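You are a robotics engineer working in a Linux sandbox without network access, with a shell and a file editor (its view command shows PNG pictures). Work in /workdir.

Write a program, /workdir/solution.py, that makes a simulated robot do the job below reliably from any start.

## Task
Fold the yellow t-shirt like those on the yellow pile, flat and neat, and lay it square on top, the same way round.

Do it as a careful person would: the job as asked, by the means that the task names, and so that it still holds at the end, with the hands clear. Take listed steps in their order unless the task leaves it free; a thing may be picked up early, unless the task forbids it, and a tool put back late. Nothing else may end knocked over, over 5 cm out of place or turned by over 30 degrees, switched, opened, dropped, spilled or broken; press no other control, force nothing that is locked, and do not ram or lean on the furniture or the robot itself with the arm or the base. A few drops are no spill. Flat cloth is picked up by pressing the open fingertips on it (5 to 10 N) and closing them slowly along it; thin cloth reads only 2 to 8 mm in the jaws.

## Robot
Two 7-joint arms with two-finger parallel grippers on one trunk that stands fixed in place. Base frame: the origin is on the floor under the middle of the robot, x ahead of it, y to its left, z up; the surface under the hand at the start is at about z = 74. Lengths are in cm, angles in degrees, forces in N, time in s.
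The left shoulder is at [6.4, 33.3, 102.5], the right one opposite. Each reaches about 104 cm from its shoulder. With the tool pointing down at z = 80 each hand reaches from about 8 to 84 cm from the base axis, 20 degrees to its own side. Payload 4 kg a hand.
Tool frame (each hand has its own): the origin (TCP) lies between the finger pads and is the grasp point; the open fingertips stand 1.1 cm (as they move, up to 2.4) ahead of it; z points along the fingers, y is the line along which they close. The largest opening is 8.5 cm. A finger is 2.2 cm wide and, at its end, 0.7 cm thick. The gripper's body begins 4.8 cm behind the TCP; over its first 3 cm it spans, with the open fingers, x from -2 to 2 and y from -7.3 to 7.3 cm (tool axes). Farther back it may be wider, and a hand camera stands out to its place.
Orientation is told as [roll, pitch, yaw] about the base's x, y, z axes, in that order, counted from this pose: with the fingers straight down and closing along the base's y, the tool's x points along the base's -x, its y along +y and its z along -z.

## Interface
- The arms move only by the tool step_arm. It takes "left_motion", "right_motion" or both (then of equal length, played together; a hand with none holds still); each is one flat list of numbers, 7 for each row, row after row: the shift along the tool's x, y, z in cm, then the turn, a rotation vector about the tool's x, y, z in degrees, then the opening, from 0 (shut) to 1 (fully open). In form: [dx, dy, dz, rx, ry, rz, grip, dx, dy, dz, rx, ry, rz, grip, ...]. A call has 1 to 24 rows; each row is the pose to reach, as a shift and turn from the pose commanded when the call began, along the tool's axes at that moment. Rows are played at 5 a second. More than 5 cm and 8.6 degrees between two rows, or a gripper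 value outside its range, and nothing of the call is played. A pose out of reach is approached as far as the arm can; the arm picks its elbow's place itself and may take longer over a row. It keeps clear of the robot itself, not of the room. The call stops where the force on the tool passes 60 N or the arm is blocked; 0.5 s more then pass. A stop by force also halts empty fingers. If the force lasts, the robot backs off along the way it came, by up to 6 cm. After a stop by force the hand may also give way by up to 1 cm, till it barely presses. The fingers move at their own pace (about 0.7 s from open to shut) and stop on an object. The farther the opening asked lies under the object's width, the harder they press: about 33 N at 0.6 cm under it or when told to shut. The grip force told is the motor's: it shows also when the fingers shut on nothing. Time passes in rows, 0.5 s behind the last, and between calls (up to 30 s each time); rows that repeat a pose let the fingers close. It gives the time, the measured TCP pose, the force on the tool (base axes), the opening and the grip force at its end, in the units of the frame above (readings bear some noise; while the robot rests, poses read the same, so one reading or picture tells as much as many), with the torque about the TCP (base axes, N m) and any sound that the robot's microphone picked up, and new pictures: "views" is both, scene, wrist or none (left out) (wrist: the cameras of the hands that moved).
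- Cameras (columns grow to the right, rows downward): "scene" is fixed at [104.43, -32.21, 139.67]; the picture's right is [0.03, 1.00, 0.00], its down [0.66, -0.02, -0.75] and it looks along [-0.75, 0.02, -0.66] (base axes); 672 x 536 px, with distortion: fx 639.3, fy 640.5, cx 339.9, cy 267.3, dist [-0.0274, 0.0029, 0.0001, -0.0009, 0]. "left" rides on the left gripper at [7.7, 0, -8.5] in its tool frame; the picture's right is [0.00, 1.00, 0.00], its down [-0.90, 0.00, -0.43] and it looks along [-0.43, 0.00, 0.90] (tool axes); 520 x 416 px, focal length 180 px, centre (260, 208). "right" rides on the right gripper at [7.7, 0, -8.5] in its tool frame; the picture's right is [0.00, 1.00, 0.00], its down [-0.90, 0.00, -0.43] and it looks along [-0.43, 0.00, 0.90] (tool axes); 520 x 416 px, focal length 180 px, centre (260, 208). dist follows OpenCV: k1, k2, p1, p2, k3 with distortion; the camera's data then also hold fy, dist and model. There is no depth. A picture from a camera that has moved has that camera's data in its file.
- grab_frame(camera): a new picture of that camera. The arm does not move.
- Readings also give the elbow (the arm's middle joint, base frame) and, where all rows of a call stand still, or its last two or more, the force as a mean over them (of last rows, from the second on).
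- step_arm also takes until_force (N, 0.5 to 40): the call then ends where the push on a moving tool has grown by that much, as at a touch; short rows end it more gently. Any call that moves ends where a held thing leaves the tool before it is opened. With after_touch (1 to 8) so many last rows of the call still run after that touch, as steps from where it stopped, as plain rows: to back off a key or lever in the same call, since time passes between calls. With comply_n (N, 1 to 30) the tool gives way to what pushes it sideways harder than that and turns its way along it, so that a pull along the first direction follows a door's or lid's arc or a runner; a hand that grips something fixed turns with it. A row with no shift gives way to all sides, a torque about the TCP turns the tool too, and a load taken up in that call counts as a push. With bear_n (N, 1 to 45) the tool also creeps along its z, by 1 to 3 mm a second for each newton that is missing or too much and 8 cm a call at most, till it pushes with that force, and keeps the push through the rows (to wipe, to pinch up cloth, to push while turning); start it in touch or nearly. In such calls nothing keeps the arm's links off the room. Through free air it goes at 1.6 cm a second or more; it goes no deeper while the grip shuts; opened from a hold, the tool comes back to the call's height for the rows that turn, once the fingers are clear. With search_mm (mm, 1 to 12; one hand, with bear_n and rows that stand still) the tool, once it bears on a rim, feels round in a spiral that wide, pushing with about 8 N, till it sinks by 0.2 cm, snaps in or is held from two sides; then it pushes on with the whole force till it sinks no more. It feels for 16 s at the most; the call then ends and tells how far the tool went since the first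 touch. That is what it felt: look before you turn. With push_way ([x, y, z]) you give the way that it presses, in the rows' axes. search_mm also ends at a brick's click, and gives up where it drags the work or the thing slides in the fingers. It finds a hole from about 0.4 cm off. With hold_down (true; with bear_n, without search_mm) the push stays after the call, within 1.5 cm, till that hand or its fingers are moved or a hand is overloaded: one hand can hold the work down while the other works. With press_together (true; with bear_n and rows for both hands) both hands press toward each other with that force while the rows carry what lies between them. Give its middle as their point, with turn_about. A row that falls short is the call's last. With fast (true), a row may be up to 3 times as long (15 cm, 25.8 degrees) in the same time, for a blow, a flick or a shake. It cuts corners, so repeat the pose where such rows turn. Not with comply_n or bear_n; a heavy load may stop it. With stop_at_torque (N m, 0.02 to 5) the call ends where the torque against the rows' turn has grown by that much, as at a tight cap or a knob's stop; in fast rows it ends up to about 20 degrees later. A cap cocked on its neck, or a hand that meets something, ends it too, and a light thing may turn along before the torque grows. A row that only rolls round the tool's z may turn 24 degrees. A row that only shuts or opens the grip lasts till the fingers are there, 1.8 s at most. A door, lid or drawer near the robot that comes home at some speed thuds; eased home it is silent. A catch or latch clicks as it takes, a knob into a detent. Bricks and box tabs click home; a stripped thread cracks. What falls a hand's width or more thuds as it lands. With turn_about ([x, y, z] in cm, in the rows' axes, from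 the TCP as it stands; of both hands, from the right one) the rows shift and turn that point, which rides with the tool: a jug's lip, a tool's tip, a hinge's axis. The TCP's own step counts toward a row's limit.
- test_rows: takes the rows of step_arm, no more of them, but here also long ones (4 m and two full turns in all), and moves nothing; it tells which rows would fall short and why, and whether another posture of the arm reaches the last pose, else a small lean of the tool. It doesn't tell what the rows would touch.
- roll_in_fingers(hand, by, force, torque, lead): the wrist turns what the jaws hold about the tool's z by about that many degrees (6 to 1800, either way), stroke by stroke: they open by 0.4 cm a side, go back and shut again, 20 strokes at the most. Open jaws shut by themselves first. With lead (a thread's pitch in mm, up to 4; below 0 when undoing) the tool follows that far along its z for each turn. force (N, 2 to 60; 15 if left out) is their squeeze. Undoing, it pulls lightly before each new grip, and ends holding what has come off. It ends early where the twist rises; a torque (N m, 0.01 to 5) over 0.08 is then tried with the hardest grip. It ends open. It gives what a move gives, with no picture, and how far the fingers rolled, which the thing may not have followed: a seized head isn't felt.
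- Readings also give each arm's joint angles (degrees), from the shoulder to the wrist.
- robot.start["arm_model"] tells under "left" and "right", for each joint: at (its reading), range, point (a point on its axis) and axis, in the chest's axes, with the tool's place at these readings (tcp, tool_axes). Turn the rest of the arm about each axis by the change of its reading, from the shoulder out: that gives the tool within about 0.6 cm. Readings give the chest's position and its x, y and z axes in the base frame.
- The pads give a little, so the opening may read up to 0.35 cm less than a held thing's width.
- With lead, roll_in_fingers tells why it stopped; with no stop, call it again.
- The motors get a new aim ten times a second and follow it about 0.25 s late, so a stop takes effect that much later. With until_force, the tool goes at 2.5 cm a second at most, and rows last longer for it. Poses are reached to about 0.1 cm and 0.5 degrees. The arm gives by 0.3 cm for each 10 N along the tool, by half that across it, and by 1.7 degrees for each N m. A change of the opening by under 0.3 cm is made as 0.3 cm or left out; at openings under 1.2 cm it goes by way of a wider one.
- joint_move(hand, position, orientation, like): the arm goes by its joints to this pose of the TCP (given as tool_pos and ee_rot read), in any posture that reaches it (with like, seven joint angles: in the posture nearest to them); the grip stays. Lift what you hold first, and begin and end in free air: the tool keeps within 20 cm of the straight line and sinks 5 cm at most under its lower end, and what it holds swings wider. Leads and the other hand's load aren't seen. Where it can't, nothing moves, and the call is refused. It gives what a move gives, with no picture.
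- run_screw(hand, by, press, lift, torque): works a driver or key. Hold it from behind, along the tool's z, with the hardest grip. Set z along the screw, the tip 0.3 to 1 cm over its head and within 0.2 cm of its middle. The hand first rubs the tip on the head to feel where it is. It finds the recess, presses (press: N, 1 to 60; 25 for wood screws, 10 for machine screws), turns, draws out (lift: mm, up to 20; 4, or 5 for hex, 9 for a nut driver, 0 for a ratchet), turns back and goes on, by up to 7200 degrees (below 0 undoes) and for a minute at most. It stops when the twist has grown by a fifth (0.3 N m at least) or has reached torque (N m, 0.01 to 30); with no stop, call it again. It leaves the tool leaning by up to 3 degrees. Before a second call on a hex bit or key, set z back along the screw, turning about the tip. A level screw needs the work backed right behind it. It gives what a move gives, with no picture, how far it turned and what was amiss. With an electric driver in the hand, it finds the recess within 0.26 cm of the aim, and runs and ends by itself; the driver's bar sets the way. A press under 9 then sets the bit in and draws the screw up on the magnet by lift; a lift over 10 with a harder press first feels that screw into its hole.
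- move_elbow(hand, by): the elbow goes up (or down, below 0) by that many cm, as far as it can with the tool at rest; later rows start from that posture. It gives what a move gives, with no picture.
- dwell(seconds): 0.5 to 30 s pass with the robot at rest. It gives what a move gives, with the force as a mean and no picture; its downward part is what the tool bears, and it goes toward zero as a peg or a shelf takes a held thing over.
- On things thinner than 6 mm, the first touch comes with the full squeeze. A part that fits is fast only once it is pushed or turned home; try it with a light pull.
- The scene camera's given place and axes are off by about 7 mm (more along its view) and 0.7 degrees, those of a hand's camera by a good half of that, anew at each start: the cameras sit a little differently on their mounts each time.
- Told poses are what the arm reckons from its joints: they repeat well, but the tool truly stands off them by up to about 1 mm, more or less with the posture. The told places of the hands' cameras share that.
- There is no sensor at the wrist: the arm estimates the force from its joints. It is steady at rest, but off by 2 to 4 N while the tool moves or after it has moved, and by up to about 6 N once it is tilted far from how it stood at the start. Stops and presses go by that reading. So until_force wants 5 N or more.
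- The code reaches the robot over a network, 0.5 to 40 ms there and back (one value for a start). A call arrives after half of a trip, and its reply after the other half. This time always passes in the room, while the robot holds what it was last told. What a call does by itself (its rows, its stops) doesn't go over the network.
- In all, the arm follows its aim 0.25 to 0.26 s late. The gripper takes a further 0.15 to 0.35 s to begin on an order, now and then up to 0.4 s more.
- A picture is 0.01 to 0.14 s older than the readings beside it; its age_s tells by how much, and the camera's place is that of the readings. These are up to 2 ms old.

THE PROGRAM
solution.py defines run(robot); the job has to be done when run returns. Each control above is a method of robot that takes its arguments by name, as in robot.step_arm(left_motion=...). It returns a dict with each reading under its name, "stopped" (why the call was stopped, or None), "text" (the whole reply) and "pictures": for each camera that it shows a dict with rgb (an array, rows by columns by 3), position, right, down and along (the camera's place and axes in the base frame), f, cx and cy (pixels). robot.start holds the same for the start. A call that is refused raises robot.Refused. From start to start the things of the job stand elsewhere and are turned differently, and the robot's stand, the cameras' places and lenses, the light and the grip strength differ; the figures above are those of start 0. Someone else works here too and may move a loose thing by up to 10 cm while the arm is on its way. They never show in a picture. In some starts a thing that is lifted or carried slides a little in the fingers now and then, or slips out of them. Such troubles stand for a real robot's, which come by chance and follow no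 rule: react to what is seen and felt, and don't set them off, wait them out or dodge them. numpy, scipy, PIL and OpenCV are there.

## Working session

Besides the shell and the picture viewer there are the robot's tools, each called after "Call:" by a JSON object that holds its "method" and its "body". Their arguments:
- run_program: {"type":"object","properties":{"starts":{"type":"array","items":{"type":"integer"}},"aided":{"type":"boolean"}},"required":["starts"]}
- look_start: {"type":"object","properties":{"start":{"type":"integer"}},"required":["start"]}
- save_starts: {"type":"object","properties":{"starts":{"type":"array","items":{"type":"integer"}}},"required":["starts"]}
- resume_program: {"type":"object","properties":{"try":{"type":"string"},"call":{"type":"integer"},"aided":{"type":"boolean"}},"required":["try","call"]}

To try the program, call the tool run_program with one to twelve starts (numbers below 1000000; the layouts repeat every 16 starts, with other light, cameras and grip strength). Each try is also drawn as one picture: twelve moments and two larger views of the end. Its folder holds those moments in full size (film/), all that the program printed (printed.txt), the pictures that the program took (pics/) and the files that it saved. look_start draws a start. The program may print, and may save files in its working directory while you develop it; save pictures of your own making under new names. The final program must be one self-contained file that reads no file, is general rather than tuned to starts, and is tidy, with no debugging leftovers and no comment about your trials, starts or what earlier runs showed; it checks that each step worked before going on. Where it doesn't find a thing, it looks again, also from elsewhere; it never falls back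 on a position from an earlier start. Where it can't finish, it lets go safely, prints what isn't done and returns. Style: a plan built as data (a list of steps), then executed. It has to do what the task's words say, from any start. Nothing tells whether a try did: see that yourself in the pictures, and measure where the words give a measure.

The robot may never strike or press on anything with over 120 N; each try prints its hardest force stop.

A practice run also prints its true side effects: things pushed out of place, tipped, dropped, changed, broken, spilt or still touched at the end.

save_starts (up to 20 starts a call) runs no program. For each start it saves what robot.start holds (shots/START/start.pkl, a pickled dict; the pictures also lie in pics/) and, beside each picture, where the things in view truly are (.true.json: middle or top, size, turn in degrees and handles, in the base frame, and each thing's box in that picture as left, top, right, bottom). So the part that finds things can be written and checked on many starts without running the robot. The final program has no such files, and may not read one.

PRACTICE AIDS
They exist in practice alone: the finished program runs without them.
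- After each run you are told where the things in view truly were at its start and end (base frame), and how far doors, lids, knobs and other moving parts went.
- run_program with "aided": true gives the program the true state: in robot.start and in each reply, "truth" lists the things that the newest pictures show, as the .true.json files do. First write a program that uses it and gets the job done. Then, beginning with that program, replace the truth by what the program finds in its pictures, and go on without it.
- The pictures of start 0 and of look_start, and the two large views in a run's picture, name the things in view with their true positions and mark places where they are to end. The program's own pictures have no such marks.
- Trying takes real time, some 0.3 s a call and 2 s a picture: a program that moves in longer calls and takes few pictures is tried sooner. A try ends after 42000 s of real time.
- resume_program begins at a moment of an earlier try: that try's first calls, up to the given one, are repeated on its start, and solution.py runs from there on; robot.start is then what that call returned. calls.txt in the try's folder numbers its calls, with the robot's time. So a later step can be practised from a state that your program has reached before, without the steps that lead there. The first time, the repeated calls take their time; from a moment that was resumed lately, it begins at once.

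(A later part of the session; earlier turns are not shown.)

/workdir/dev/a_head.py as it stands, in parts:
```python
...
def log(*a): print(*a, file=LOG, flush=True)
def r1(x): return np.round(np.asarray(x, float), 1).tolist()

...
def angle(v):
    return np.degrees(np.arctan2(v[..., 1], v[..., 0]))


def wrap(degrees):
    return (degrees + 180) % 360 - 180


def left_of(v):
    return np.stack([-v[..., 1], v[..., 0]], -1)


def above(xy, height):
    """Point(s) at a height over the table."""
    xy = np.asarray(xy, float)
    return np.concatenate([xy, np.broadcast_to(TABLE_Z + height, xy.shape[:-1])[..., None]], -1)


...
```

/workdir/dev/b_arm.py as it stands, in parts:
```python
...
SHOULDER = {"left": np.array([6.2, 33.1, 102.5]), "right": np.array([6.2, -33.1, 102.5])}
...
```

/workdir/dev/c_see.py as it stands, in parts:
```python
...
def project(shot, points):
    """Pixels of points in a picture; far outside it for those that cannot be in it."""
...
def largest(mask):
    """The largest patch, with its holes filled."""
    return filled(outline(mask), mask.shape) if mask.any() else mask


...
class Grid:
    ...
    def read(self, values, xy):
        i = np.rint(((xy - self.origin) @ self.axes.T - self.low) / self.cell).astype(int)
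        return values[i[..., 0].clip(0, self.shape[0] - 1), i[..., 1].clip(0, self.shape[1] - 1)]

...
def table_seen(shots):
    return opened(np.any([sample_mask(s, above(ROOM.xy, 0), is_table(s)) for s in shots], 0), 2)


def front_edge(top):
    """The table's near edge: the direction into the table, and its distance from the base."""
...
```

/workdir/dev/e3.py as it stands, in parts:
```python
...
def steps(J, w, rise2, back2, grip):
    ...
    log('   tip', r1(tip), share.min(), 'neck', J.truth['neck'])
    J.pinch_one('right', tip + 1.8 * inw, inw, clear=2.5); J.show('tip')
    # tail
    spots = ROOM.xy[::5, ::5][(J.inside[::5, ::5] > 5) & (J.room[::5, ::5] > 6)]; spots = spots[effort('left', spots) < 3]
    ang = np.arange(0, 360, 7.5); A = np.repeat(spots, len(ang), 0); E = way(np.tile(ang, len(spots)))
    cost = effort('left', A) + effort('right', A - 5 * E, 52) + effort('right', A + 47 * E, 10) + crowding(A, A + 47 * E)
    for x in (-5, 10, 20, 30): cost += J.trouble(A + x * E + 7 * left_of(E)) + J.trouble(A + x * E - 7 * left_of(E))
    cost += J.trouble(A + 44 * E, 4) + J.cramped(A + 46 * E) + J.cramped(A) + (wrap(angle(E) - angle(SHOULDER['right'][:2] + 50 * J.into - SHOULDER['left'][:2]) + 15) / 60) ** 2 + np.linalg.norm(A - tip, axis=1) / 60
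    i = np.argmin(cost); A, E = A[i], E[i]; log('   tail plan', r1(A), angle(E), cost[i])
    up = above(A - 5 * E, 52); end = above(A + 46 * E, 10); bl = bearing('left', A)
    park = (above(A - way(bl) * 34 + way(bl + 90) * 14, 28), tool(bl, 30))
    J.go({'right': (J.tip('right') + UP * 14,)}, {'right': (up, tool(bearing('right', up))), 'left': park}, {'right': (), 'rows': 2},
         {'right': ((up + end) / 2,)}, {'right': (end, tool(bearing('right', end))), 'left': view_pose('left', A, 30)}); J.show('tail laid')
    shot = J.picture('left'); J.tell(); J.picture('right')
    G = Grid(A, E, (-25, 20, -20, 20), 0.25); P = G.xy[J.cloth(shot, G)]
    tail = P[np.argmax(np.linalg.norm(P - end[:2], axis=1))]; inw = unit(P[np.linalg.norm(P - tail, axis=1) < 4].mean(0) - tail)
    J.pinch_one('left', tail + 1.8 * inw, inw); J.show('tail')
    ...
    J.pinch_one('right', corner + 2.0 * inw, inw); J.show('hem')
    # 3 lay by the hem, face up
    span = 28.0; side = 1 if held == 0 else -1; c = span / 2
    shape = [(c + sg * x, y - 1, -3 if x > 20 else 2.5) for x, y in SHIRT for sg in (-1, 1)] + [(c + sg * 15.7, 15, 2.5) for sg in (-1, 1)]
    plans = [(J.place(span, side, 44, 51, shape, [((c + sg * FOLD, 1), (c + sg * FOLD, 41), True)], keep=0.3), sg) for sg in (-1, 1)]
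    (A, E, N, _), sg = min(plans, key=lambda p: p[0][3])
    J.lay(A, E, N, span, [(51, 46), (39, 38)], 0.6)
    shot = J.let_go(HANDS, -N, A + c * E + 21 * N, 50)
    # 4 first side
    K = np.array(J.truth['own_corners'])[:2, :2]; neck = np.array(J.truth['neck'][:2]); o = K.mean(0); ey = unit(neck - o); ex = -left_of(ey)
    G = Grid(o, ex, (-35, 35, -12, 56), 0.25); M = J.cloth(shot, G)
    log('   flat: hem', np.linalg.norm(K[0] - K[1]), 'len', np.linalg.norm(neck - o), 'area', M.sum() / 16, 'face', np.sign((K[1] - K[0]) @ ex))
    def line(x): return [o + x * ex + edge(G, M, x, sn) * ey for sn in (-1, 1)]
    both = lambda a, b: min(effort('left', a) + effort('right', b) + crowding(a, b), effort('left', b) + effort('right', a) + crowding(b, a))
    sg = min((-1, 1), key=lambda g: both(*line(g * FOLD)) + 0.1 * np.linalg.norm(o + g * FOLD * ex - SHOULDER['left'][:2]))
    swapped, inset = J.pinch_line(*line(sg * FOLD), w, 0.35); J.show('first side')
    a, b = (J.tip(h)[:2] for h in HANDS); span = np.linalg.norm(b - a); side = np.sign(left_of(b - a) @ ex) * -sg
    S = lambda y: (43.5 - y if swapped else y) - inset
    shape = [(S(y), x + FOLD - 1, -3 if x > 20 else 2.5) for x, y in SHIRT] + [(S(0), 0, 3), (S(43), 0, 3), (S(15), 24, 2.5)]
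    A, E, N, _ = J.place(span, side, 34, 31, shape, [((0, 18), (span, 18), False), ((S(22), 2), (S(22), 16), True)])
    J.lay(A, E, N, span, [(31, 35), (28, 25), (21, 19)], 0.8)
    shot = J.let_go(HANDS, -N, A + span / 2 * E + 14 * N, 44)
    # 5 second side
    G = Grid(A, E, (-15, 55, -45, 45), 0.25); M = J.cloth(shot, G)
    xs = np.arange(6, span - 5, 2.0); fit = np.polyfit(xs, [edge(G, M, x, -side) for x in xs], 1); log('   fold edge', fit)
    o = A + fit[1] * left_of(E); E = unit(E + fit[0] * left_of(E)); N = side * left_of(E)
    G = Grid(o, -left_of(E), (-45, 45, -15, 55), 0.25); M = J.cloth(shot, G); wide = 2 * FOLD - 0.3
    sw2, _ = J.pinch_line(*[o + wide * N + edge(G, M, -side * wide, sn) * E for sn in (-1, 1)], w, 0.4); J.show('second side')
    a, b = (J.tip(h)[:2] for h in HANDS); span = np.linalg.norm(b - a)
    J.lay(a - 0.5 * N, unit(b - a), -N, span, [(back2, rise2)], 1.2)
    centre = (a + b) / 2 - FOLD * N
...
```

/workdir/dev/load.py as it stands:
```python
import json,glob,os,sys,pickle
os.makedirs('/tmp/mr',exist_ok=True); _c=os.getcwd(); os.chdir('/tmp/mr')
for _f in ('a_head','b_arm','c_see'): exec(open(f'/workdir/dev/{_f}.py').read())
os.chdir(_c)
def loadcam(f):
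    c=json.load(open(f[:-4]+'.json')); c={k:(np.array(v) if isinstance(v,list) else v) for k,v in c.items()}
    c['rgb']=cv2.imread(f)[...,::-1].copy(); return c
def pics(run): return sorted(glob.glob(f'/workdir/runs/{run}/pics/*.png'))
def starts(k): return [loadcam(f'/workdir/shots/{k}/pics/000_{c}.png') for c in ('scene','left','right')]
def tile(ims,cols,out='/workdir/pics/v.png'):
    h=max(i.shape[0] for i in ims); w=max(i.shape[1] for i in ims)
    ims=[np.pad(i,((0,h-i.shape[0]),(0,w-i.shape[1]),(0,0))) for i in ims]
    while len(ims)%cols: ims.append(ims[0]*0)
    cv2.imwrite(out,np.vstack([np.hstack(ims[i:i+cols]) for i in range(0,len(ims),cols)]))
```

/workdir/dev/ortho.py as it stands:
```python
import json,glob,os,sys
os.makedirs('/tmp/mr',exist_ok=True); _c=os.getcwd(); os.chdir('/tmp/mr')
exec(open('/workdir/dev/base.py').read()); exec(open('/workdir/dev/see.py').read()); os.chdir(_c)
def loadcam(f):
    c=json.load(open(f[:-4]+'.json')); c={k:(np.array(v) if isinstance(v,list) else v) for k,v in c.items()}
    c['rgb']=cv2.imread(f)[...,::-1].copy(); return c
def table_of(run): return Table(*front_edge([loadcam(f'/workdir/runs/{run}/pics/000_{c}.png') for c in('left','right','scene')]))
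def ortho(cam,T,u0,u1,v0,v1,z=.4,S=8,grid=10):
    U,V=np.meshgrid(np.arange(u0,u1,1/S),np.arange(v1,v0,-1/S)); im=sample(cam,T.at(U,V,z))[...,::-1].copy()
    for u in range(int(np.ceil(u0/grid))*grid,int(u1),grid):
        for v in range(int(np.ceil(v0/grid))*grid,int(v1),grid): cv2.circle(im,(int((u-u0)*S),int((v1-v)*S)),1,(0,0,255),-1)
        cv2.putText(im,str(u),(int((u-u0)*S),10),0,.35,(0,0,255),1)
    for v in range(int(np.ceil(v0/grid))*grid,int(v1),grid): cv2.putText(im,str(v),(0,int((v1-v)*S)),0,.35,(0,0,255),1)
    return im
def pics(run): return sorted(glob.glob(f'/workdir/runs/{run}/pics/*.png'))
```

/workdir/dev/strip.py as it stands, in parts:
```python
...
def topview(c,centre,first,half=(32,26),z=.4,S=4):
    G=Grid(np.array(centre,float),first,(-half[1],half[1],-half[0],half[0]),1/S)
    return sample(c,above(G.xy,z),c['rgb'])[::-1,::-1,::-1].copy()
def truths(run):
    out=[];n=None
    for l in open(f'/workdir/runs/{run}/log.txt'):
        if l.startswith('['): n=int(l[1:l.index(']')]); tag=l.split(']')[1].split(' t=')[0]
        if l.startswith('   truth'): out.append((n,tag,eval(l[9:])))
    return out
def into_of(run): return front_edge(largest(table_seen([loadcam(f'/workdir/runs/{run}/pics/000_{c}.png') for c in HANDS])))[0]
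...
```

View /workdir/start0/pics/000_scene.png

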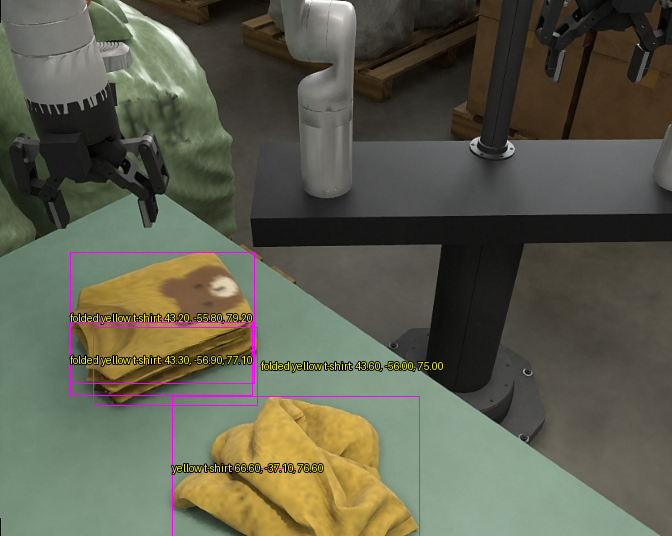

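```bash
cd /workdir; python3 -c "
exec(open('dev/load.py').read())
r='runs/005_start5/pics/'
tile([cv2.imread(r+f) for f in ['041_right.png','055_right.png','067_right.png','079_right.png','087_left.png','093_right.png']],3)
"
```

```text
(no output)
```

View /workdir/pics/v.png

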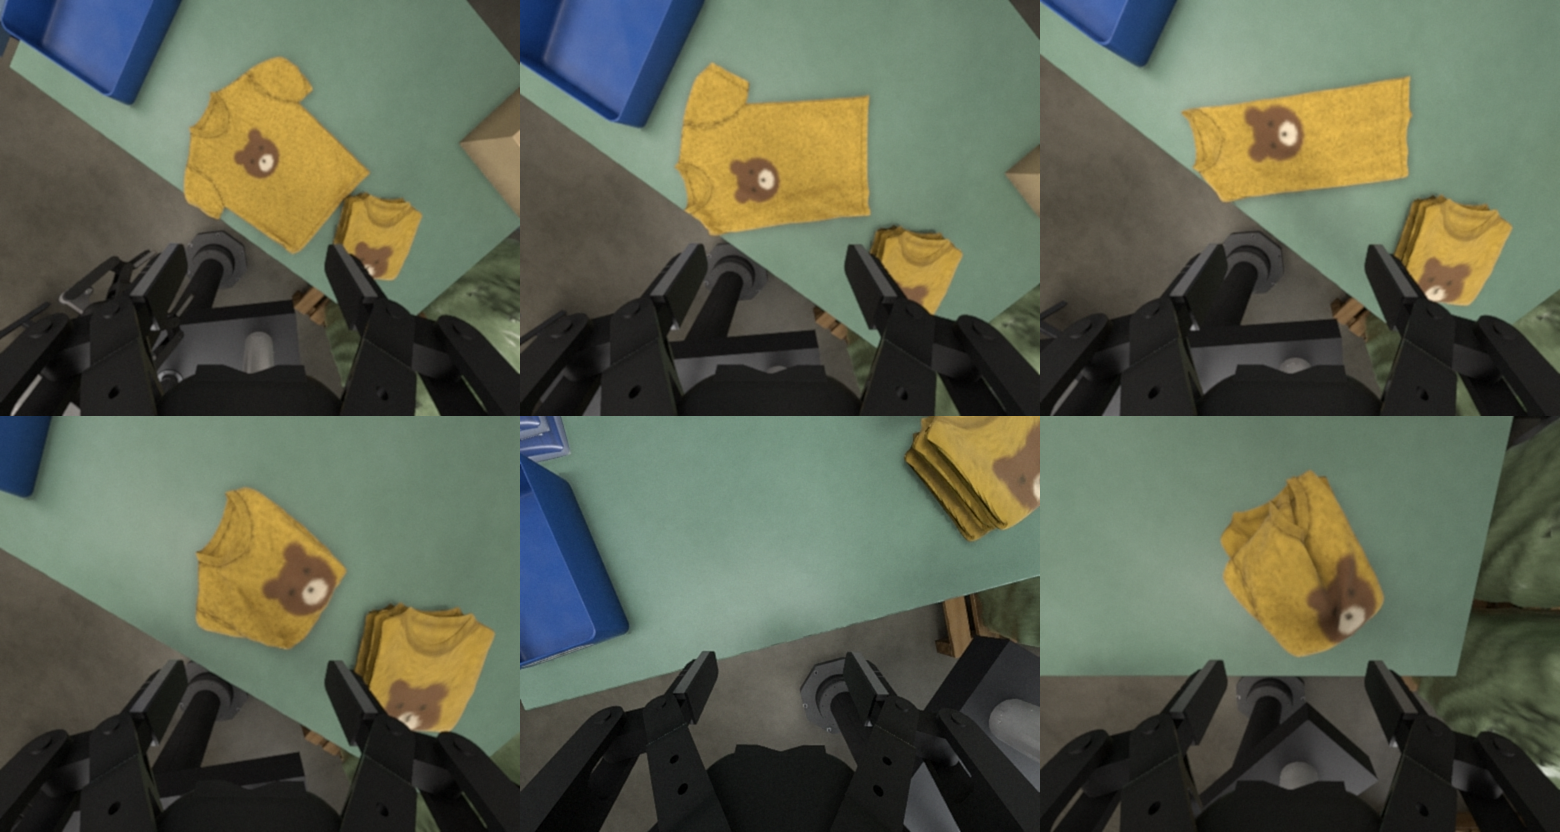

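```bash
cd /workdir; cat dev/world.py | head -90; cat dev/mock.py | head -100; cat dev/mockrun.py dev/mall.sh; ls shots/0 shots/0/pics; cat shots/0/pics/000_scene.true.json | head -c 1800
```

```text
"""Crude single-layer cloth for the mock (no self-collision): checks logic and directions only."""
import numpy as np, cv2, json
from scipy.spatial import Delaunay
HALF=[(0,0),(15.7,0),(15.7,29.5),(22,27.4),(26,35.6),(14.2,41.9),(5.3,44.8),(3,43.3),(0,42.8)]
POLY=np.array(HALF+[(-x,y) for x,y in HALF[-2:0:-1]])
class World:
    def __init__(s,m,T,seed=0,flat=None):
        s.T=T; s.rng=np.random.default_rng(seed); tr=m.start['truth']
        s.piles=[t for t in tr if t['name'].startswith('folded')]; s.pile=max(s.piles,key=lambda t:t['centre'][2])
        sh=[t for t in tr if t['name']=='yellow t-shirt'][0]; c=np.array(sh['centre']); s.uL=T.uv(c)[0]-39
        B=np.vstack([np.linspace(a,b,max(1,round(np.linalg.norm(b-a)/2.4)),endpoint=False) for a,b in zip(POLY,np.roll(POLY,-1,0))])
        G=np.array([(x+1.2*(j%2),y) for j,y in enumerate(np.arange(0,46,2.1)) for x in np.arange(-27.6,27,2.4)])
        P32=POLY.astype(np.float32); G=G[[cv2.pointPolygonTest(P32,tuple(map(float,g)),True)>1.2 for g in G]]
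        s.X=X=np.vstack([B,G]); F=Delaunay(X).simplices
        s.F=F=F[[cv2.pointPolygonTest(P32,tuple(map(float,X[f].mean(0))),True)>0.2 for f in F]]
        E=np.unique(np.sort(np.vstack([F[:,[0,1]],F[:,[1,2]],F[:,[0,2]]]),1),axis=0)
        cols=[]; 
        for e in E[s.rng.permutation(len(E))]:
            for used,l in cols:
                if e[0] not in used and e[1] not in used: used|=set(e); l.append(e); break
            else: cols.append((set(e),[e]))
        s.cols=[(np.array(l)[:,0],np.array(l)[:,1],np.linalg.norm(X[np.array(l)[:,0]]-X[np.array(l)[:,1]],axis=1)) for _,l in cols]
        D=np.linalg.norm(X[:,None]-X[None],axis=2); s.D=D
        s.bi,s.bj=np.where(np.triu((D>3.6)&(D<5.2))); s.bl=D[s.bi,s.bj]
        nk=(np.array(sh['neck'])-c)[:2]; nk/=np.linalg.norm(nk); R=np.array([[nk[1],-nk[0]],nk])
        Y=X-[0,22]; r=np.linalg.norm(Y,axis=1)[:,None]; k=.36+.2*np.exp(-np.linalg.norm(X-[5.3,44.8],axis=1)[:,None]/5)
        s.P=np.c_[c[:2]+(Y*k)@R,76+2*np.sin(X[:,0]*.8)*np.cos(X[:,1]*.7)]
        s.V=s.P*0; s.held={}; s.layer=np.zeros(len(X)); s.k=0; s.last={}; s.frozen=True
        if flat is not None: s.P=flat(X); s.frozen=False
        s.key=[int(np.argmin(np.linalg.norm(X-p,axis=1))) for p in ((-15.7,0),(15.7,0),(26,35.6),(-26,35.6),(0,42.8))]
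    def ground(s,P):
        uv=s.T.uv(P); g=np.where(uv[:,1]>1.2,74.1,1.0); g=np.where(P[:,2]<71,1.0,g)
        c=np.array(s.pile['centre']); a=np.radians(s.pile['yaw']); d=P[:,:2]-c[:2]
        on=(np.abs(d@[np.cos(a),np.sin(a)])<10.5)&(np.abs(d@[-np.sin(a),np.cos(a)])<12.5)&(P[:,2]>78)
        return np.where(on,80.3,g)
    def step(s,m):
        tips={}
        for h in('left','right'):
            p,R=m.pose(h); tips[h]=t=p+R[:,2]*2.0
            if m.w[h]<0.6 and h not in s.held:
                d=np.linalg.norm((s.P-t)*[1,1,.4],axis=1); i=np.where(d<min(2.4,d.min()+.9))[0]
                i=np.where(np.linalg.norm(s.X-[6,43.5],axis=1)<1.8)[0] if s.frozen else i; s.held[h]=(i,(s.P[i]-t)*(0 if s.frozen else .5)); s.frozen&=len(i)==0
            if m.w[h]>1.5: s.held.pop(h,None)
        if s.frozen or (not s.held and np.abs(s.V).max()<2): s.last=tips; return
        n=18; dt=.02; P=s.P
        for k in range(n):
            s.V=s.V*.93; s.V[:,2]-=981*dt*.8; Q=P+s.V*dt; g=s.ground(P); pen=np.maximum(g-Q[:,2],0)
            d=Q[s.bj]-Q[s.bi]; l=np.linalg.norm(d,axis=1)+1e-9; c=d*(np.minimum(l-s.bl,0)/l*.004)[:,None]
            for a in range(3): Q[:,a]+=np.bincount(s.bi,c[:,a],len(Q))-np.bincount(s.bj,c[:,a],len(Q))
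            for it in range(4):
                for h,(i,off) in s.held.items():
                    if len(i):
                        t=s.last.get(h,tips[h])+(tips[h]-s.last.get(h,tips[h]))*(k+1)/n; Q[i]=t+off
                        r=Q-t; l=np.linalg.norm(r,axis=1)+1e-9; L=s.D[i].min(0)+1.2; Q-=r*(np.maximum(l-L,0)/l)[:,None]
                for i,j,L in s.cols:
                    d=Q[j]-Q[i]; l=np.sqrt((d*d).sum(1))+1e-9; c=d*((l-L)/l*.5)[:,None]; Q[i]+=c; Q[j]-=c
            on=Q[:,2]<g; d=(Q-P)[:,:2]; l=np.linalg.norm(d,axis=1)+1e-9
            Q[:,:2]-=d*(on*np.minimum(1,.7*np.maximum(pen,g-Q[:,2])/l))[:,None]; Q[:,2]=np.maximum(Q[:,2],g)
            s.V=(Q-P)/dt; P=Q
        s.P=P; s.k+=1; s.layer[P[:,2]>g+.8]=s.k; s.last=tips
    def truth(s):
        K=s.P[s.key].round(1).tolist()
        return [{'name':'yellow t-shirt','centre':s.P.mean(0).round(1).tolist(),'own_corners':K[:4],'neck':K[4],'top_z':s.P[:,2].max(),'lies_open':0}]+s.piles
    def width(s,h,w): return 0.36 if h in s.held and len(s.held[h][0]) else w
    def paint(s,im,cam,P,X,F,order):
        d=P-cam['position']; z=d@cam['along']; uv=np.c_[d@cam['right'],d@cam['down']]/np.maximum(z,.1)[:,None]*cam['f']+[cam['cx'],cam['cy']]
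        for f in F[order]:
            if z[f].min()<3: continue
            n=np.cross(P[f[1]]-P[f[0]],P[f[2]]-P[f[0]]); e1,e2=X[f[1]]-X[f[0]],X[f[2]]-X[f[0]]
            front=(n@(cam['position']-P[f[0]]))*(e1[0]*e2[1]-e1[1]*e2[0])>0; c=X[f].mean(0); col=(200,160,50)
            if front and (np.hypot(c[0],c[1]-26)<5 or np.hypot(abs(c[0])-3.6,c[1]-30.8)<1.7): col=(130,88,55)
            if front and np.hypot(c[0],c[1]-23.8)<2.1: col=(220,205,175)
            cv2.fillConvexPoly(im,(uv[f]*16).astype(np.int32),col,cv2.LINE_8,4)
    def render(s,cam):
        x,y=np.meshgrid((np.arange(520)-260)/180.5,(np.arange(416)-208)/180.5)
        d=cam['along']+x[...,None]*cam['right']+y[...,None]*cam['down']; t=(74-cam['position'][2])/np.minimum(d[...,2],-1e-3)
        uv=s.T.uv(cam['position']+t[...,None]*d); im=np.zeros((416,520,3),np.uint8)+np.uint8([80,76,70])
        im[(uv[...,1]>1.2)&(uv[...,1]<78)&(uv[...,0]>s.uL-26)&(uv[...,0]<s.uL+104)]=(120,160,135)
        im[(uv[...,1]>9)&(uv[...,1]<42)&(uv[...,0]>s.uL-24)&(uv[...,0]<s.uL)]=(40,70,160)
        c=np.array(s.pile['centre']); a=np.radians(s.pile['yaw']); ex=np.array([np.cos(a),np.sin(a),0]); ey=np.array([-ex[1],ex[0],0])
        X=s.X.copy(); F=s.F[(np.abs(X[s.F].mean(1)[:,0])<9.9)&(X[s.F].mean(1)[:,1]>21.4)]; X[:,0]=X[:,0].clip(-9.45,9.45); X[:,1]=X[:,1].clip(21.9,None)
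        for z in (74.5,76,77.5,79,80.2): s.paint(im,cam,np.array([c[0],c[1],z])+X[:,:1]*ex+(X[:,1:]-33.35)*ey,s.X,F,np.arange(len(F)))
        s.paint(im,cam,s.P+[0,0,.2],s.X,s.F,np.argsort(s.layer[s.F].mean(1)+s.P[s.F,2].mean(1)))
        im[335:]=25; im[240:,:180]=25; im[240:,340:]=25
        return cv2.GaussianBlur(im,(0,0),.6)
    def top(s):
        cam=dict(position=s.T.at(15,25,75),right=s.T.u,down=-s.T.v,along=np.array([0,0,-1.]),f=180.5,cx=260,cy=208)
        return s.render(cam)[130:290,120:400]
"""Kinematic stand-in for the robot: checks row limits, reach and joint ranges."""
import numpy as np, pickle, copy
from scipy.spatial.transform import Rotation as Rot
R0=np.diag([-1.,1,-1])
class Refused(Exception): pass
class Kin:
    def __init__(s,m,chest):
        s.q0=np.radians(m['at']); s.P=np.array(m['point'])+chest; s.A=np.array(m['axis'],float); s.A/=np.linalg.norm(s.A,axis=1)[:,None]
        s.t=np.array(m['tcp'])+chest; s.R=Rot.from_matrix(np.array(m['tool_axes']).T).as_matrix(); s.lim=np.radians(m['range'])
    def fk(s,q):
        R=np.eye(3); t=np.zeros(3); P=[];A=[]
        Q=Rot.from_rotvec(s.A*(q-s.q0)[:,None]).as_matrix()
        for i in range(7):
            P.append(R@s.P[i]+t); A.append(R@s.A[i])
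            t=t+R@(s.P[i]-Q[i]@s.P[i]); R=R@Q[i]
        return R@s.t+t,R@s.R,np.array(P),np.array(A)
    def ik(s,q,p,R,it=30):
        q=q.copy()
        for k in range(it):
            t,Q,P,A=s.fk(q)
            e=np.r_[(p-t)/30,Rot.from_matrix(R@Q.T).as_rotvec()]
            J=np.vstack([np.cross(A,t-P).T/30,A.T])
            Ji=J.T@np.linalg.inv(J@J.T+2e-3*np.eye(6))
            dq=Ji@e
            if k<2: dq+=(np.eye(7)-Ji@J)@(-0.05*q*np.array([0,0,1,0,1,0,0.3]))
            dq*=min(1,0.3/np.abs(dq).max())
            q=np.clip(q+dq,s.lim[:,0],s.lim[:,1])
            if k>2 and np.abs(e).max()<5e-4: break
        t,Q,P,A=s.fk(q)
        return q,np.linalg.norm(p-t),np.degrees(Rot.from_matrix(R@Q.T).magnitude())
class Mock:
    Refused=Refused
    def __init__(s,start,world=None):
        import json
        s.start=pickle.load(open(f'/workdir/shots/{start}/start.pkl','rb'))
        seen={}
        for c in ['scene','left','right']:
            for t in json.load(open(f'/workdir/shots/{start}/pics/000_{c}.true.json'))['things']:
                t.pop('box',None); seen[json.dumps(t)]=t
        s.start['truth']=list(seen.values())
        s.K={h:Kin(s.start['arm_model'][h],np.array(s.start['chest position'])) for h in('left','right')}
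        s.q={h:s.K[h].q0.copy() for h in s.K}; s.w={h:8.5 for h in s.K}; s.t=0; s.short=0; s.world=world; s.calls=0; s.mingap=99; s.near={}; s.film=[]
    def pose(s,h): return s.K[h].fk(s.q[h])[:2]
    def reply(s,stopped=None):
        s.calls+=1
        r={'stopped':stopped,'text':'','clock':round(s.t,1),'pictures':{},'truth':s.world.truth() if s.world else s.start['truth']}
        for h in s.K:
            p,R,P,A=s.K[h].fk(s.q[h])
            r[h+'_tool_pos']=[float(v) for v in p.round(2)]; r[h+'_ee_rot']=[float(v) for v in Rot.from_matrix(R@R0).as_euler('xyz',degrees=True).round(1)]
            r[h+'_force']=r[h+'_mean force']=[0,0,round(s.push(h),1)]; r[h+'_width']=s.world.width(h,s.w[h]) if s.world else max(s.w[h],0.4); r[h+'_joint angles']=[float(v) for v in np.degrees(s.q[h]).round(1)]; r[h+'_elbow']=list(P[3]); r[h+'_grasp_force']=0
        return r
    def push(s,h):
        p,R=s.pose(h); sn=0.637-(8.5-s.w[h])/2/5.715; t=p+R[:,2]*(1.1+5.715*(np.sqrt(1-sn*sn)-0.771)); z=t[2]-1.1*abs(R[2,0])-(s.w[h]/2+.7)*abs(R[2,1])
        g=s.world.ground(np.array([[t[0],t[1],99.]]))[0]+.3 if s.world else 74.4
        box=p-8*R[:,2]-6.2*R[:,0]; cam=p-8.5*R[:,2]+9*R[:,0]
        if g>70 and min(box[2],cam[2])<74.7: print('  MOCK: gripper body at the table',h)
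        F=max(0,(g-z)*20)
        if F>30: print(f'  MOCK: {h} presses {F:.0f} N call {s.calls+1}')
        return F
    def gap(s):
        pts={}
        for h in s.K:
            p,R,P,A=s.K[h].fk(s.q[h]); c=[P[1],P[3],P[5],p-5*R[:,2]]
            pts[h]=np.vstack([np.linspace(c[i],c[i+1],10) for i in range(3)])
        return np.linalg.norm(pts['left'][:,None]-pts['right'][None],axis=2).min()
    def step_arm(s,left_motion=None,right_motion=None,fast=False,until_force=None,views=None,**kw):
        M={h:np.array(m,float).reshape(-1,7) for h,m in(('left',left_motion),('right',right_motion)) if m is not None}
        n={len(m) for m in M.values()}; assert len(n)==1; n=n.pop(); assert 1<=n<=24
        k=3 if fast else 1; P0={h:s.pose(h) for h in M}
        for h,m in M.items():
            assert np.isfinite(m).all()
            d=np.linalg.norm(np.diff(np.vstack([np.zeros(3),m[:,:3]]),axis=0),axis=1)
            Rs=Rot.from_rotvec(np.vstack([np.zeros(3),m[:,3:6]]),degrees=True); a=np.degrees((Rs[:-1].inv()*Rs[1:]).magnitude())
            if d.max()>5*k or a.max()>8.6*k or m[:,6].min()<0 or m[:,6].max()>1: raise Refused(f'row too far {d.max():.1f} {a.max():.1f}')
        stopped=None
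        for i in range(n):
            qs={h:s.q[h].copy() for h in M}
            for h,m in M.items():
                p=P0[h][0]+P0[h][1]@m[i,:3]; R=P0[h][1]@Rot.from_rotvec(m[i,3:6],degrees=True).as_matrix()
                s.q[h],ep,er=s.K[h].ik(s.q[h],p,R); s.w[h]=8.5*m[i,6]
                if ep>0.5 or er>2:
                    print(f'  MOCK: {h} row {i+1}/{n} short by {ep:.1f} cm {er:.0f} deg at {p.round()} q={np.degrees(s.q[h]).round()}'); s.short+=1; stopped='short'
                if s.push(h)>(until_force or 1e9)/2: stopped='the force on the tool changed by as much as was asked'
            s.t+=max(0.2,max(np.degrees(np.abs(s.q[h]-qs[h]).max()) for h in M)/50)
            g=s.gap(); s.mingap=min(s.mingap,g)
            if g<13: s.near[s.calls+1]=min(s.near.get(s.calls+1,99),round(g))
            if s.world: s.world.step(s)
            if stopped: break
        s.t+=0.5
        if s.world: s.world.step(s); s.world.step(s); s.film.append(s.world.top())
        return s.reply(stopped)
    def dwell(s,seconds): s.t+=seconds; return s.reply()
    def test_rows(s,**kw): return s.reply()
    def grab_frame(s,camera):
        r=s.reply()
        if camera=='scene': r['pictures']={'scene':s.start['pictures']['scene']}; return r
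        p,R=s.pose(camera)
        cam=dict(position=p+R@[7.7,0,-8.5],right=R[:,1],down=R@[-.902,0,-.431],along=R@[-.431,0,.902],f=180.5,cx=260.,cy=208.)
        cam['rgb']=s.world.render(cam) if s.world else np.zeros((416,520,3),np.uint8)
        r['pictures']={camera:cam}; return r
import sys,runpy,os,numpy as np,cv2
sys.path.insert(0,'/workdir/dev'); from mock import Mock; from world import World
exec(open('/workdir/dev/ortho.py').read())
for k in map(int,sys.argv[1:]):
    os.makedirs(f'/tmp/mr/{k}',exist_ok=True); os.chdir(f'/tmp/mr/{k}')
    m=Mock(k%16); m.world=World(m,Table(*front_edge(list(m.start['pictures'].values()))),k); m.start['truth']=m.world.truth()
    try: runpy.run_path('/workdir/solution.py')['run'](m)
    finally:
        print(k,'time',round(m.t),'calls',m.calls,'short',m.short,'gap',round(m.mingap),m.near)
        F=[f for i,f in enumerate(m.film) if i==0 or np.abs(f.astype(int)-m.film[i-1]).mean()>.25]
        while len(F)%5: F.append(F[0]*0)
        cv2.imwrite(f'/tmp/mr/{k}/film.png',np.vstack([np.hstack(F[i:i+5]) for i in range(0,len(F),5)])[...,::-1])
cd /workdir
(OMP_NUM_THREADS=1 python3 dev/mockrun.py 0 1 2 3 4 5 6 7 > /tmp/o1 2>&1 & OMP_NUM_THREADS=1 python3 dev/mockrun.py 8 9 10 11 12 13 14 15 > /tmp/o2 2>&1; wait); cat /tmp/o1 /tmp/o2 | uniq -w 22 | cut -c1-170
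for k in $(seq 0 15); do echo $k $(grep -o "place cost [0-9.]*" /tmp/mr/$k/log.txt | cut -c12-) L: $(grep "pinch left" /tmp/mr/$k/log.txt | grep -o "lean [0-9-]*" | cut -c6-) $(grep TIGHT /tmp/mr/$k/log.txt | sed 's/TIGHT /T/'); done
shots/0:
pics
start.pkl

shots/0/pics:
000_left.json
000_left.png
000_left.true.json
000_right.json
000_right.png
000_right.true.json
000_scene.json
000_scene.png
000_scene.true.json
{"time_s": 0.0, "things": [{"name": "yellow t-shirt", "centre": [66.6, -37.1, 76.6], "corners": [[56.8, -39.4, 77.1], [68.9, -50.4, 74.7], [76.0, -30.5, 74.8], [60.0, -27.4, 74.5]], "top_z": 81.3, "own_corners": [[67.6, -38.7, 74.1], [68.5, -32.0, 74.1], [69.0, -27.9, 74.5], [67.3, -47.0, 74.1]], "lies_open": 0.24, "neck": [73.7, -28.0, 74.1], "box": [172, 396, 419, 541]}, {"name": "folded yellow t-shirt", "centre": [43.2, -55.8, 79.2], "size": [18.9, 22.9, 2.1], "yaw": -153.0, "tilt": 0, "foot_top_z": [78.2, 80.2], "box": [70, 252, 254, 383]}, {"name": "folded yellow t-shirt", "centre": [43.3, -56.9, 77.1], "size": [18.9, 22.9, 2.1], "yaw": -152.0, "tilt": 0, "foot_top_z": [75.8, 78.3], "box": [70, 322, 252, 395]}, {"name": "folded yellow t-shirt", "centre": [43.6, -56.0, 75.0], "size": [18.9, 22.9, 2.1], "yaw": -155.0, "tilt": 0, "foot_top_z": [73.8, 76.2], "box": [93, 327, 257, 405]}]}
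```

```bash
cd /workdir; cat > dev/lay16.py <<'EOF'
exec(open('/workdir/dev/load.py').read())
def things(k):
    seen={}
    for c in ('scene','left','right'):
        for t in json.load(open(f'/workdir/shots/{k}/pics/000_{c}.true.json'))['things']:
            t.pop('box',None); seen[json.dumps(t)]=t
    return list(seen.values())
def geo(k):
    S=starts(k); into,near=front_edge(largest(table_seen(S[1:]))); near+=1.2
    T=things(k); P=sorted([t for t in T if t['name'].startswith('folded')],key=lambda t:-t['centre'][2]); H=[t for t in T if t['name']=='yellow t-shirt'][0]
    return into,near,P,H,T
if __name__=='__main__':
  L=SHOULDER['left'][:2]
  for k in range(16):
    into,near,P,H,T=geo(k); r=-left_of(into); uv=lambda p:np.array([(np.array(p[:2])-L)@r,np.array(p[:2])@into-near])
    print(k,'into %.0f'%angle(into),'L to edge %.0f'%(near-L@into),'R u %.0f to edge %.0f'%((SHOULDER['right'][:2]-L)@r,near-SHOULDER['right'][:2]@into),'pile',r1(uv(P[0]['centre'])),'collar rel %.0f'%wrap(P[0]['yaw']+90-angle(into)),'heap',r1(uv(H['centre'])),[ (r1(uv(p['centre'])-uv(P[0]['centre'])),p['yaw']-P[0]['yaw']) for p in P[1:]])
EOF
python3 dev/lay16.py; ls runs/005_start*/map.png runs/004*/*.png | head -30
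```

```text
0 into -45 L to edge 70 R u 47 to edge 23 pile [36.7, 19.5] collar rel -18 heap [6.9, 22.8] [([0.7, 0.8], 1.0), ([-0.1, 0.4], -2.0)]
1 into -44 L to edge 70 R u 47 to edge 23 pile [49.5, 30.0] collar rel -10 heap [6.8, 21.6] [([0.4, 0.4], -1.0)]
2 into -44 L to edge 71 R u 47 to edge 24 pile [47.2, 26.4] collar rel -34 heap [9.2, 13.5] [([0.4, 0.5], 1.0), ([-0.4, 0.3], -2.0)]
3 into -44 L to edge 70 R u 47 to edge 23 pile [43.3, 34.5] collar rel -6 heap [13.8, 23.8] [([0.7, 1.0], 1.0), ([0.4, 0.4], -2.0)]
4 into -46 L to edge 74 R u 46 to edge 27 pile [51.9, 34.1] collar rel 8 heap [13.6, 24.0] [([-0.5, 1.2], 1.0), ([-0.9, 0.6], -2.0)]
5 into -46 L to edge 74 R u 46 to edge 26 pile [46.1, 23.3] collar rel 28 heap [18.5, 22.1] [([0.2, 0.9], 1.0), ([-0.0, 0.1], -1.0)]
6 into -44 L to edge 69 R u 48 to edge 23 pile [35.6, 28.5] collar rel 10 heap [11.2, 21.8] [([-0.5, 1.2], 1.0), ([-0.9, 0.5], -2.0)]
7 into -44 L to edge 75 R u 47 to edge 29 pile [49.0, 23.1] collar rel -18 heap [11.1, 19.6] [([0.9, 0.8], 1.0), ([-0.1, 0.4], -1.0)]
8 into 0 L to edge 45 R u 66 to edge 45 pile [55.5, 19.2] collar rel -2 heap [13.2, 14.0] [([0.2, 1.1], 1.0), ([-0.1, 0.4], -2.0)]
9 into -46 L to edge 74 R u 46 to edge 27 pile [57.3, 33.9] collar rel 2 heap [11.6, 23.3] [([0.1, 1.2], 1.0), ([-0.3, 0.4], -2.0)]
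10 into -0 L to edge 45 R u 66 to edge 44 pile [81.1, 17.6] collar rel -14 heap [39.1, 12.9] [([0.9, 0.8], 1.0), ([0.1, 0.3], -1.0)]
11 into -45 L to edge 69 R u 47 to edge 22 pile [46.0, 28.3] collar rel -29 heap [2.3, 14.6] [([0.3, 0.6], 1.0), ([-0.5, 0.2], -1.0)]
12 into -44 L to edge 74 R u 47 to edge 28 pile [43.8, 30.1] collar rel -6 heap [11.5, 18.5] [([0.6, 1.0], 1.0), ([0.2, 0.4], -2.0)]
13 into -45 L to edge 69 R u 47 to edge 22 pile [44.8, 33.4] collar rel 4 heap [10.8, 24.2] [([-0.3, 1.3], 1.0), ([-0.6, 0.6], -1.0)]
14 into -45 L to edge 75 R u 47 to edge 28 pile [60.5, 22.3] collar rel 28 heap [21.6, 19.7] [([0.1, 0.9], 2.0), ([-0.1, 0.2], -1.0)]
15 into -44 L to edge 69 R u 47 to edge 23 pile [19.6, 34.0] collar rel -32 heap [-11.3, 16.3] [([0.4, 0.5], 1.0), ([-0.4, 0.3], -2.0)]
runs/004_start1/film.png
runs/004_start10/film.png
runs/004_start11/film.png
runs/004_start12/film.png
runs/004_start13/film.png
runs/004_start14/film.png
runs/004_start2/film.png
runs/004_start3/film.png
runs/004_start4/film.png
runs/004_start7/film.png
runs/004_start8/film.png
runs/004_start9/film.png
runs/005_start0/map.png
runs/005_start1/map.png
runs/005_start10/map.png
runs/005_start13/map.png
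runs/005_start15/map.png
runs/005_start2/map.png
runs/005_start3/map.png
runs/005_start4/map.png
runs/005_start5/map.png
runs/005_start6/map.png
runs/005_start8/map.png
runs/005_start9/map.png
```

```bash
cd /workdir; cat > /tmp/t.py <<'EOF'
exec(open('/workdir/dev/strip.py').read())
ims=[]
for k in (0,1,2,3,4,5,8,10,13):
    run=f'005_start{k}'; T=truths(run); t=T[0][2]
    L=[f for f in pics(run) if 'left.png' in f][2]; c=loadcam(L)
    lg=open(f'/workdir/runs/{run}/log.txt').read()
    pl=[l for l in lg.split('\n') if 'pinch left' in l][0]; p=np.array(eval(pl.split(' at ')[1].split(' head')[0]))
    tp=[l for l in lg.split('\n') if 'tail plan' in l][0]; A=np.array(eval(tp.split('plan ')[1].split(']')[0]+']')); E=float(tp.split(']')[1].split()[0])
    im=c['rgb'][...,::-1].copy(); S=2; im=cv2.resize(im,None,fx=S,fy=S,interpolation=cv2.INTER_CUBIC)
    for i,q in enumerate(t['own_corners']):
        u=project(c,np.array(q))*S; cv2.circle(im,tuple(int(x) for x in u),4,(0,0,255),1); cv2.putText(im,str(i),(int(u[0])+4,int(u[1])),0,.5,(0,0,255),1)
    u=project(c,above(p,.4))*S; cv2.drawMarker(im,tuple(int(x) for x in u),(255,0,0),0,8)
    u0=project(c,above(p,.4))*S; x0=int(np.clip(u0[0]-130,0,1040-500)); y0=int(np.clip(u0[1]-200,0,832-340))
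    im=im[y0:y0+340,x0:x0+500].copy(); cv2.putText(im,f"{k} {pl.split('width')[1]} {[l for l in lg.split(chr(10)) if '   span' in l][0][:13]}",(3,14),0,.5,(0,0,255),1); ims.append(im)
tile(ims,3)
EOF
python3 /tmp/t.py
```

```text
(no output)
```

View /workdir/pics/v.png

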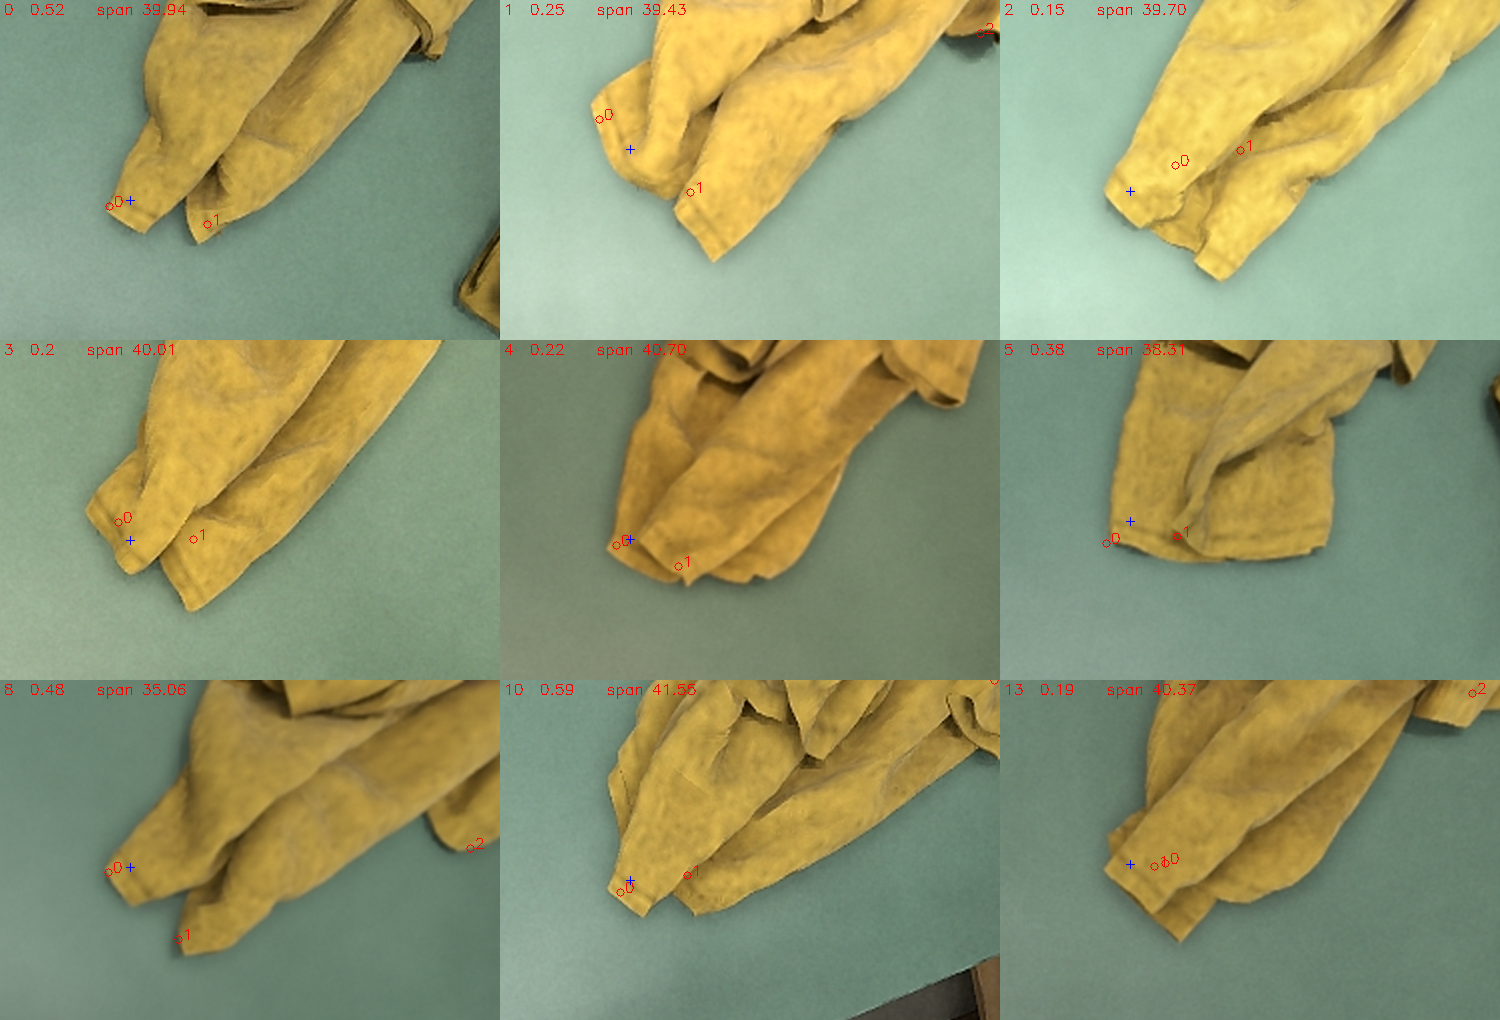

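```bash
cd /workdir; cat > /tmp/t.py <<'EOF'
exec(open('/workdir/dev/strip.py').read())
ims=[]
for k in (0,1,2,3,4,5,8,10,13):
    run=f'005_start{k}'; T=[t for t in truths(run) if 'look' in t[1]]; into=into_of(run)
    R=[f for f in pics(run) if 'right.png' in f][4:]
    for i in (0,1):
        if i>=len(T): ims.append(ims[0]*0); continue
        t=T[i][2]; C=np.array(t['corners'])[:,:2]; c=(C.min(0)+C.max(0))/2; S=5; half=(33,29)
        im=topview(loadcam(R[i]),c,into,half,S=S)
        for j,q in enumerate(t['own_corners']+[t['neck']]):
            d=np.array(q[:2])-c; u=(int((half[0]-d@left_of(into))*S),int((half[1]-d@into)*S)); cv2.circle(im,u,3,(0,0,255),1); cv2.putText(im,'0123n'[j],(u[0]+3,u[1]),0,.45,(0,0,255),1)
        ims.append(cv2.putText(im,f"{k}",(2,14),0,.5,(255,0,0),1))
tile(ims,6)
EOF
python3 /tmp/t.py
```

```text
(no output)
```

View /workdir/pics/v.png

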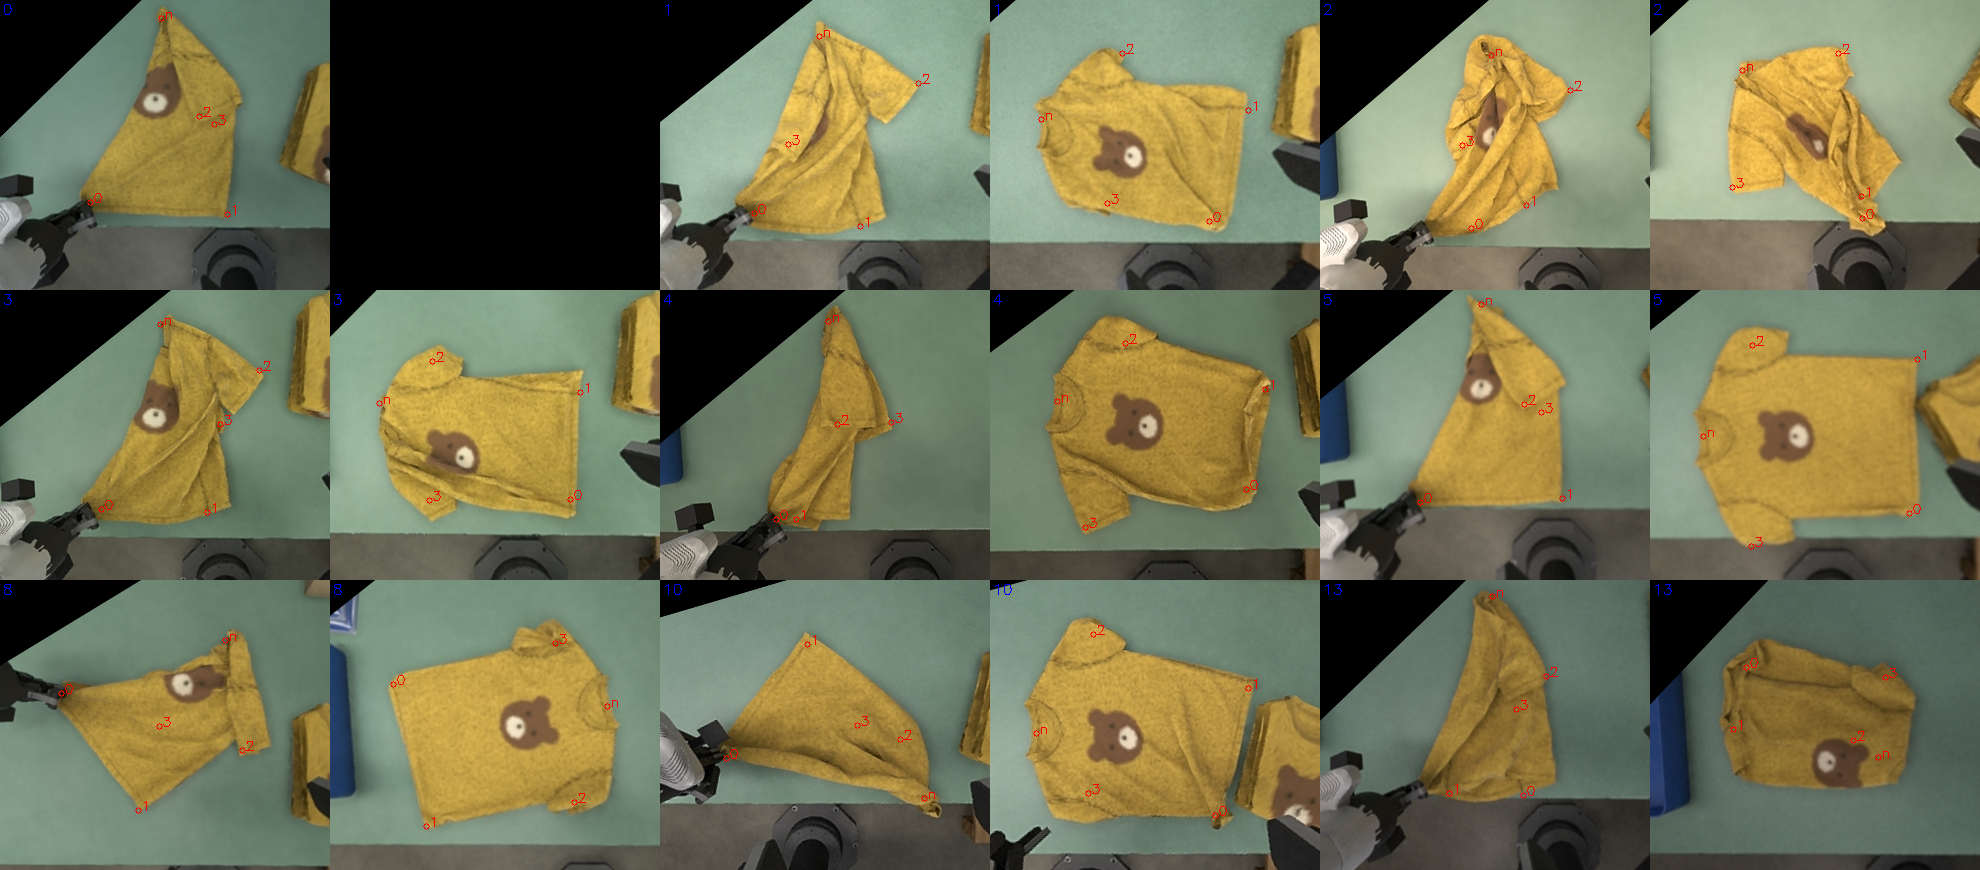

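```bash
cd /workdir; cat > /tmp/t.py <<'EOF'
exec(open('/workdir/dev/strip.py').read())
import re
ims=[]
for k in (5,8,10,4):
    run=f'005_start{k}'; T=[t for t in truths(run) if 'look' in t[1]]; into=into_of(run)
    R=[f for f in pics(run) if 'right.png' in f][4:]
    lines=open(f'/workdir/runs/{run}/log.txt').read().split('\n')
    def tips(tag):
        out=[]
        for i,l in enumerate(lines):
            if l.startswith('[') and tag in l: out.append([np.array(eval(lines[i+j][7:lines[i+j].index(']')+1])) for j in (1,2)])
        return out
    laid=tips('laid t')[-5:]; laid=tips('] laid'); nxt=[None,tips('first side')[0],tips('second side')[0],tips('] half')[0] if tips('] half') else None,None]
    for i in (1,2,3,4):
        if i>=len(T): ims.append(ims[0]*0); continue
        t=T[i][2]; C=np.array(t['corners'])[:,:2]; c=(C.min(0)+C.max(0))/2; S=7; half=(33,26)
        im=topview(loadcam(R[i]),c,into,half,S=S)
        px=lambda q:(lambda d:(int((half[0]-d@left_of(into))*S),int((half[1]-d@into)*S)))(np.array(q[:2])-c)
        for j,q in enumerate(t['own_corners']+[t['neck']]):
            u=px(q); cv2.circle(im,u,3,(0,0,255),1); cv2.putText(im,'0123n'[j],(u[0]+3,u[1]),0,.45,(0,0,255),1)
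        for q in laid[i]: cv2.drawMarker(im,px(q),(255,0,0),0,10)
        for q in nxt[i] or []: cv2.drawMarker(im,px(q),(255,255,255),1,10)
        ims.append(cv2.putText(im,f"{k}",(2,14),0,.5,(255,0,0),1))
tile(ims,4)
EOF
python3 /tmp/t.py
```

```text
(no output)
```

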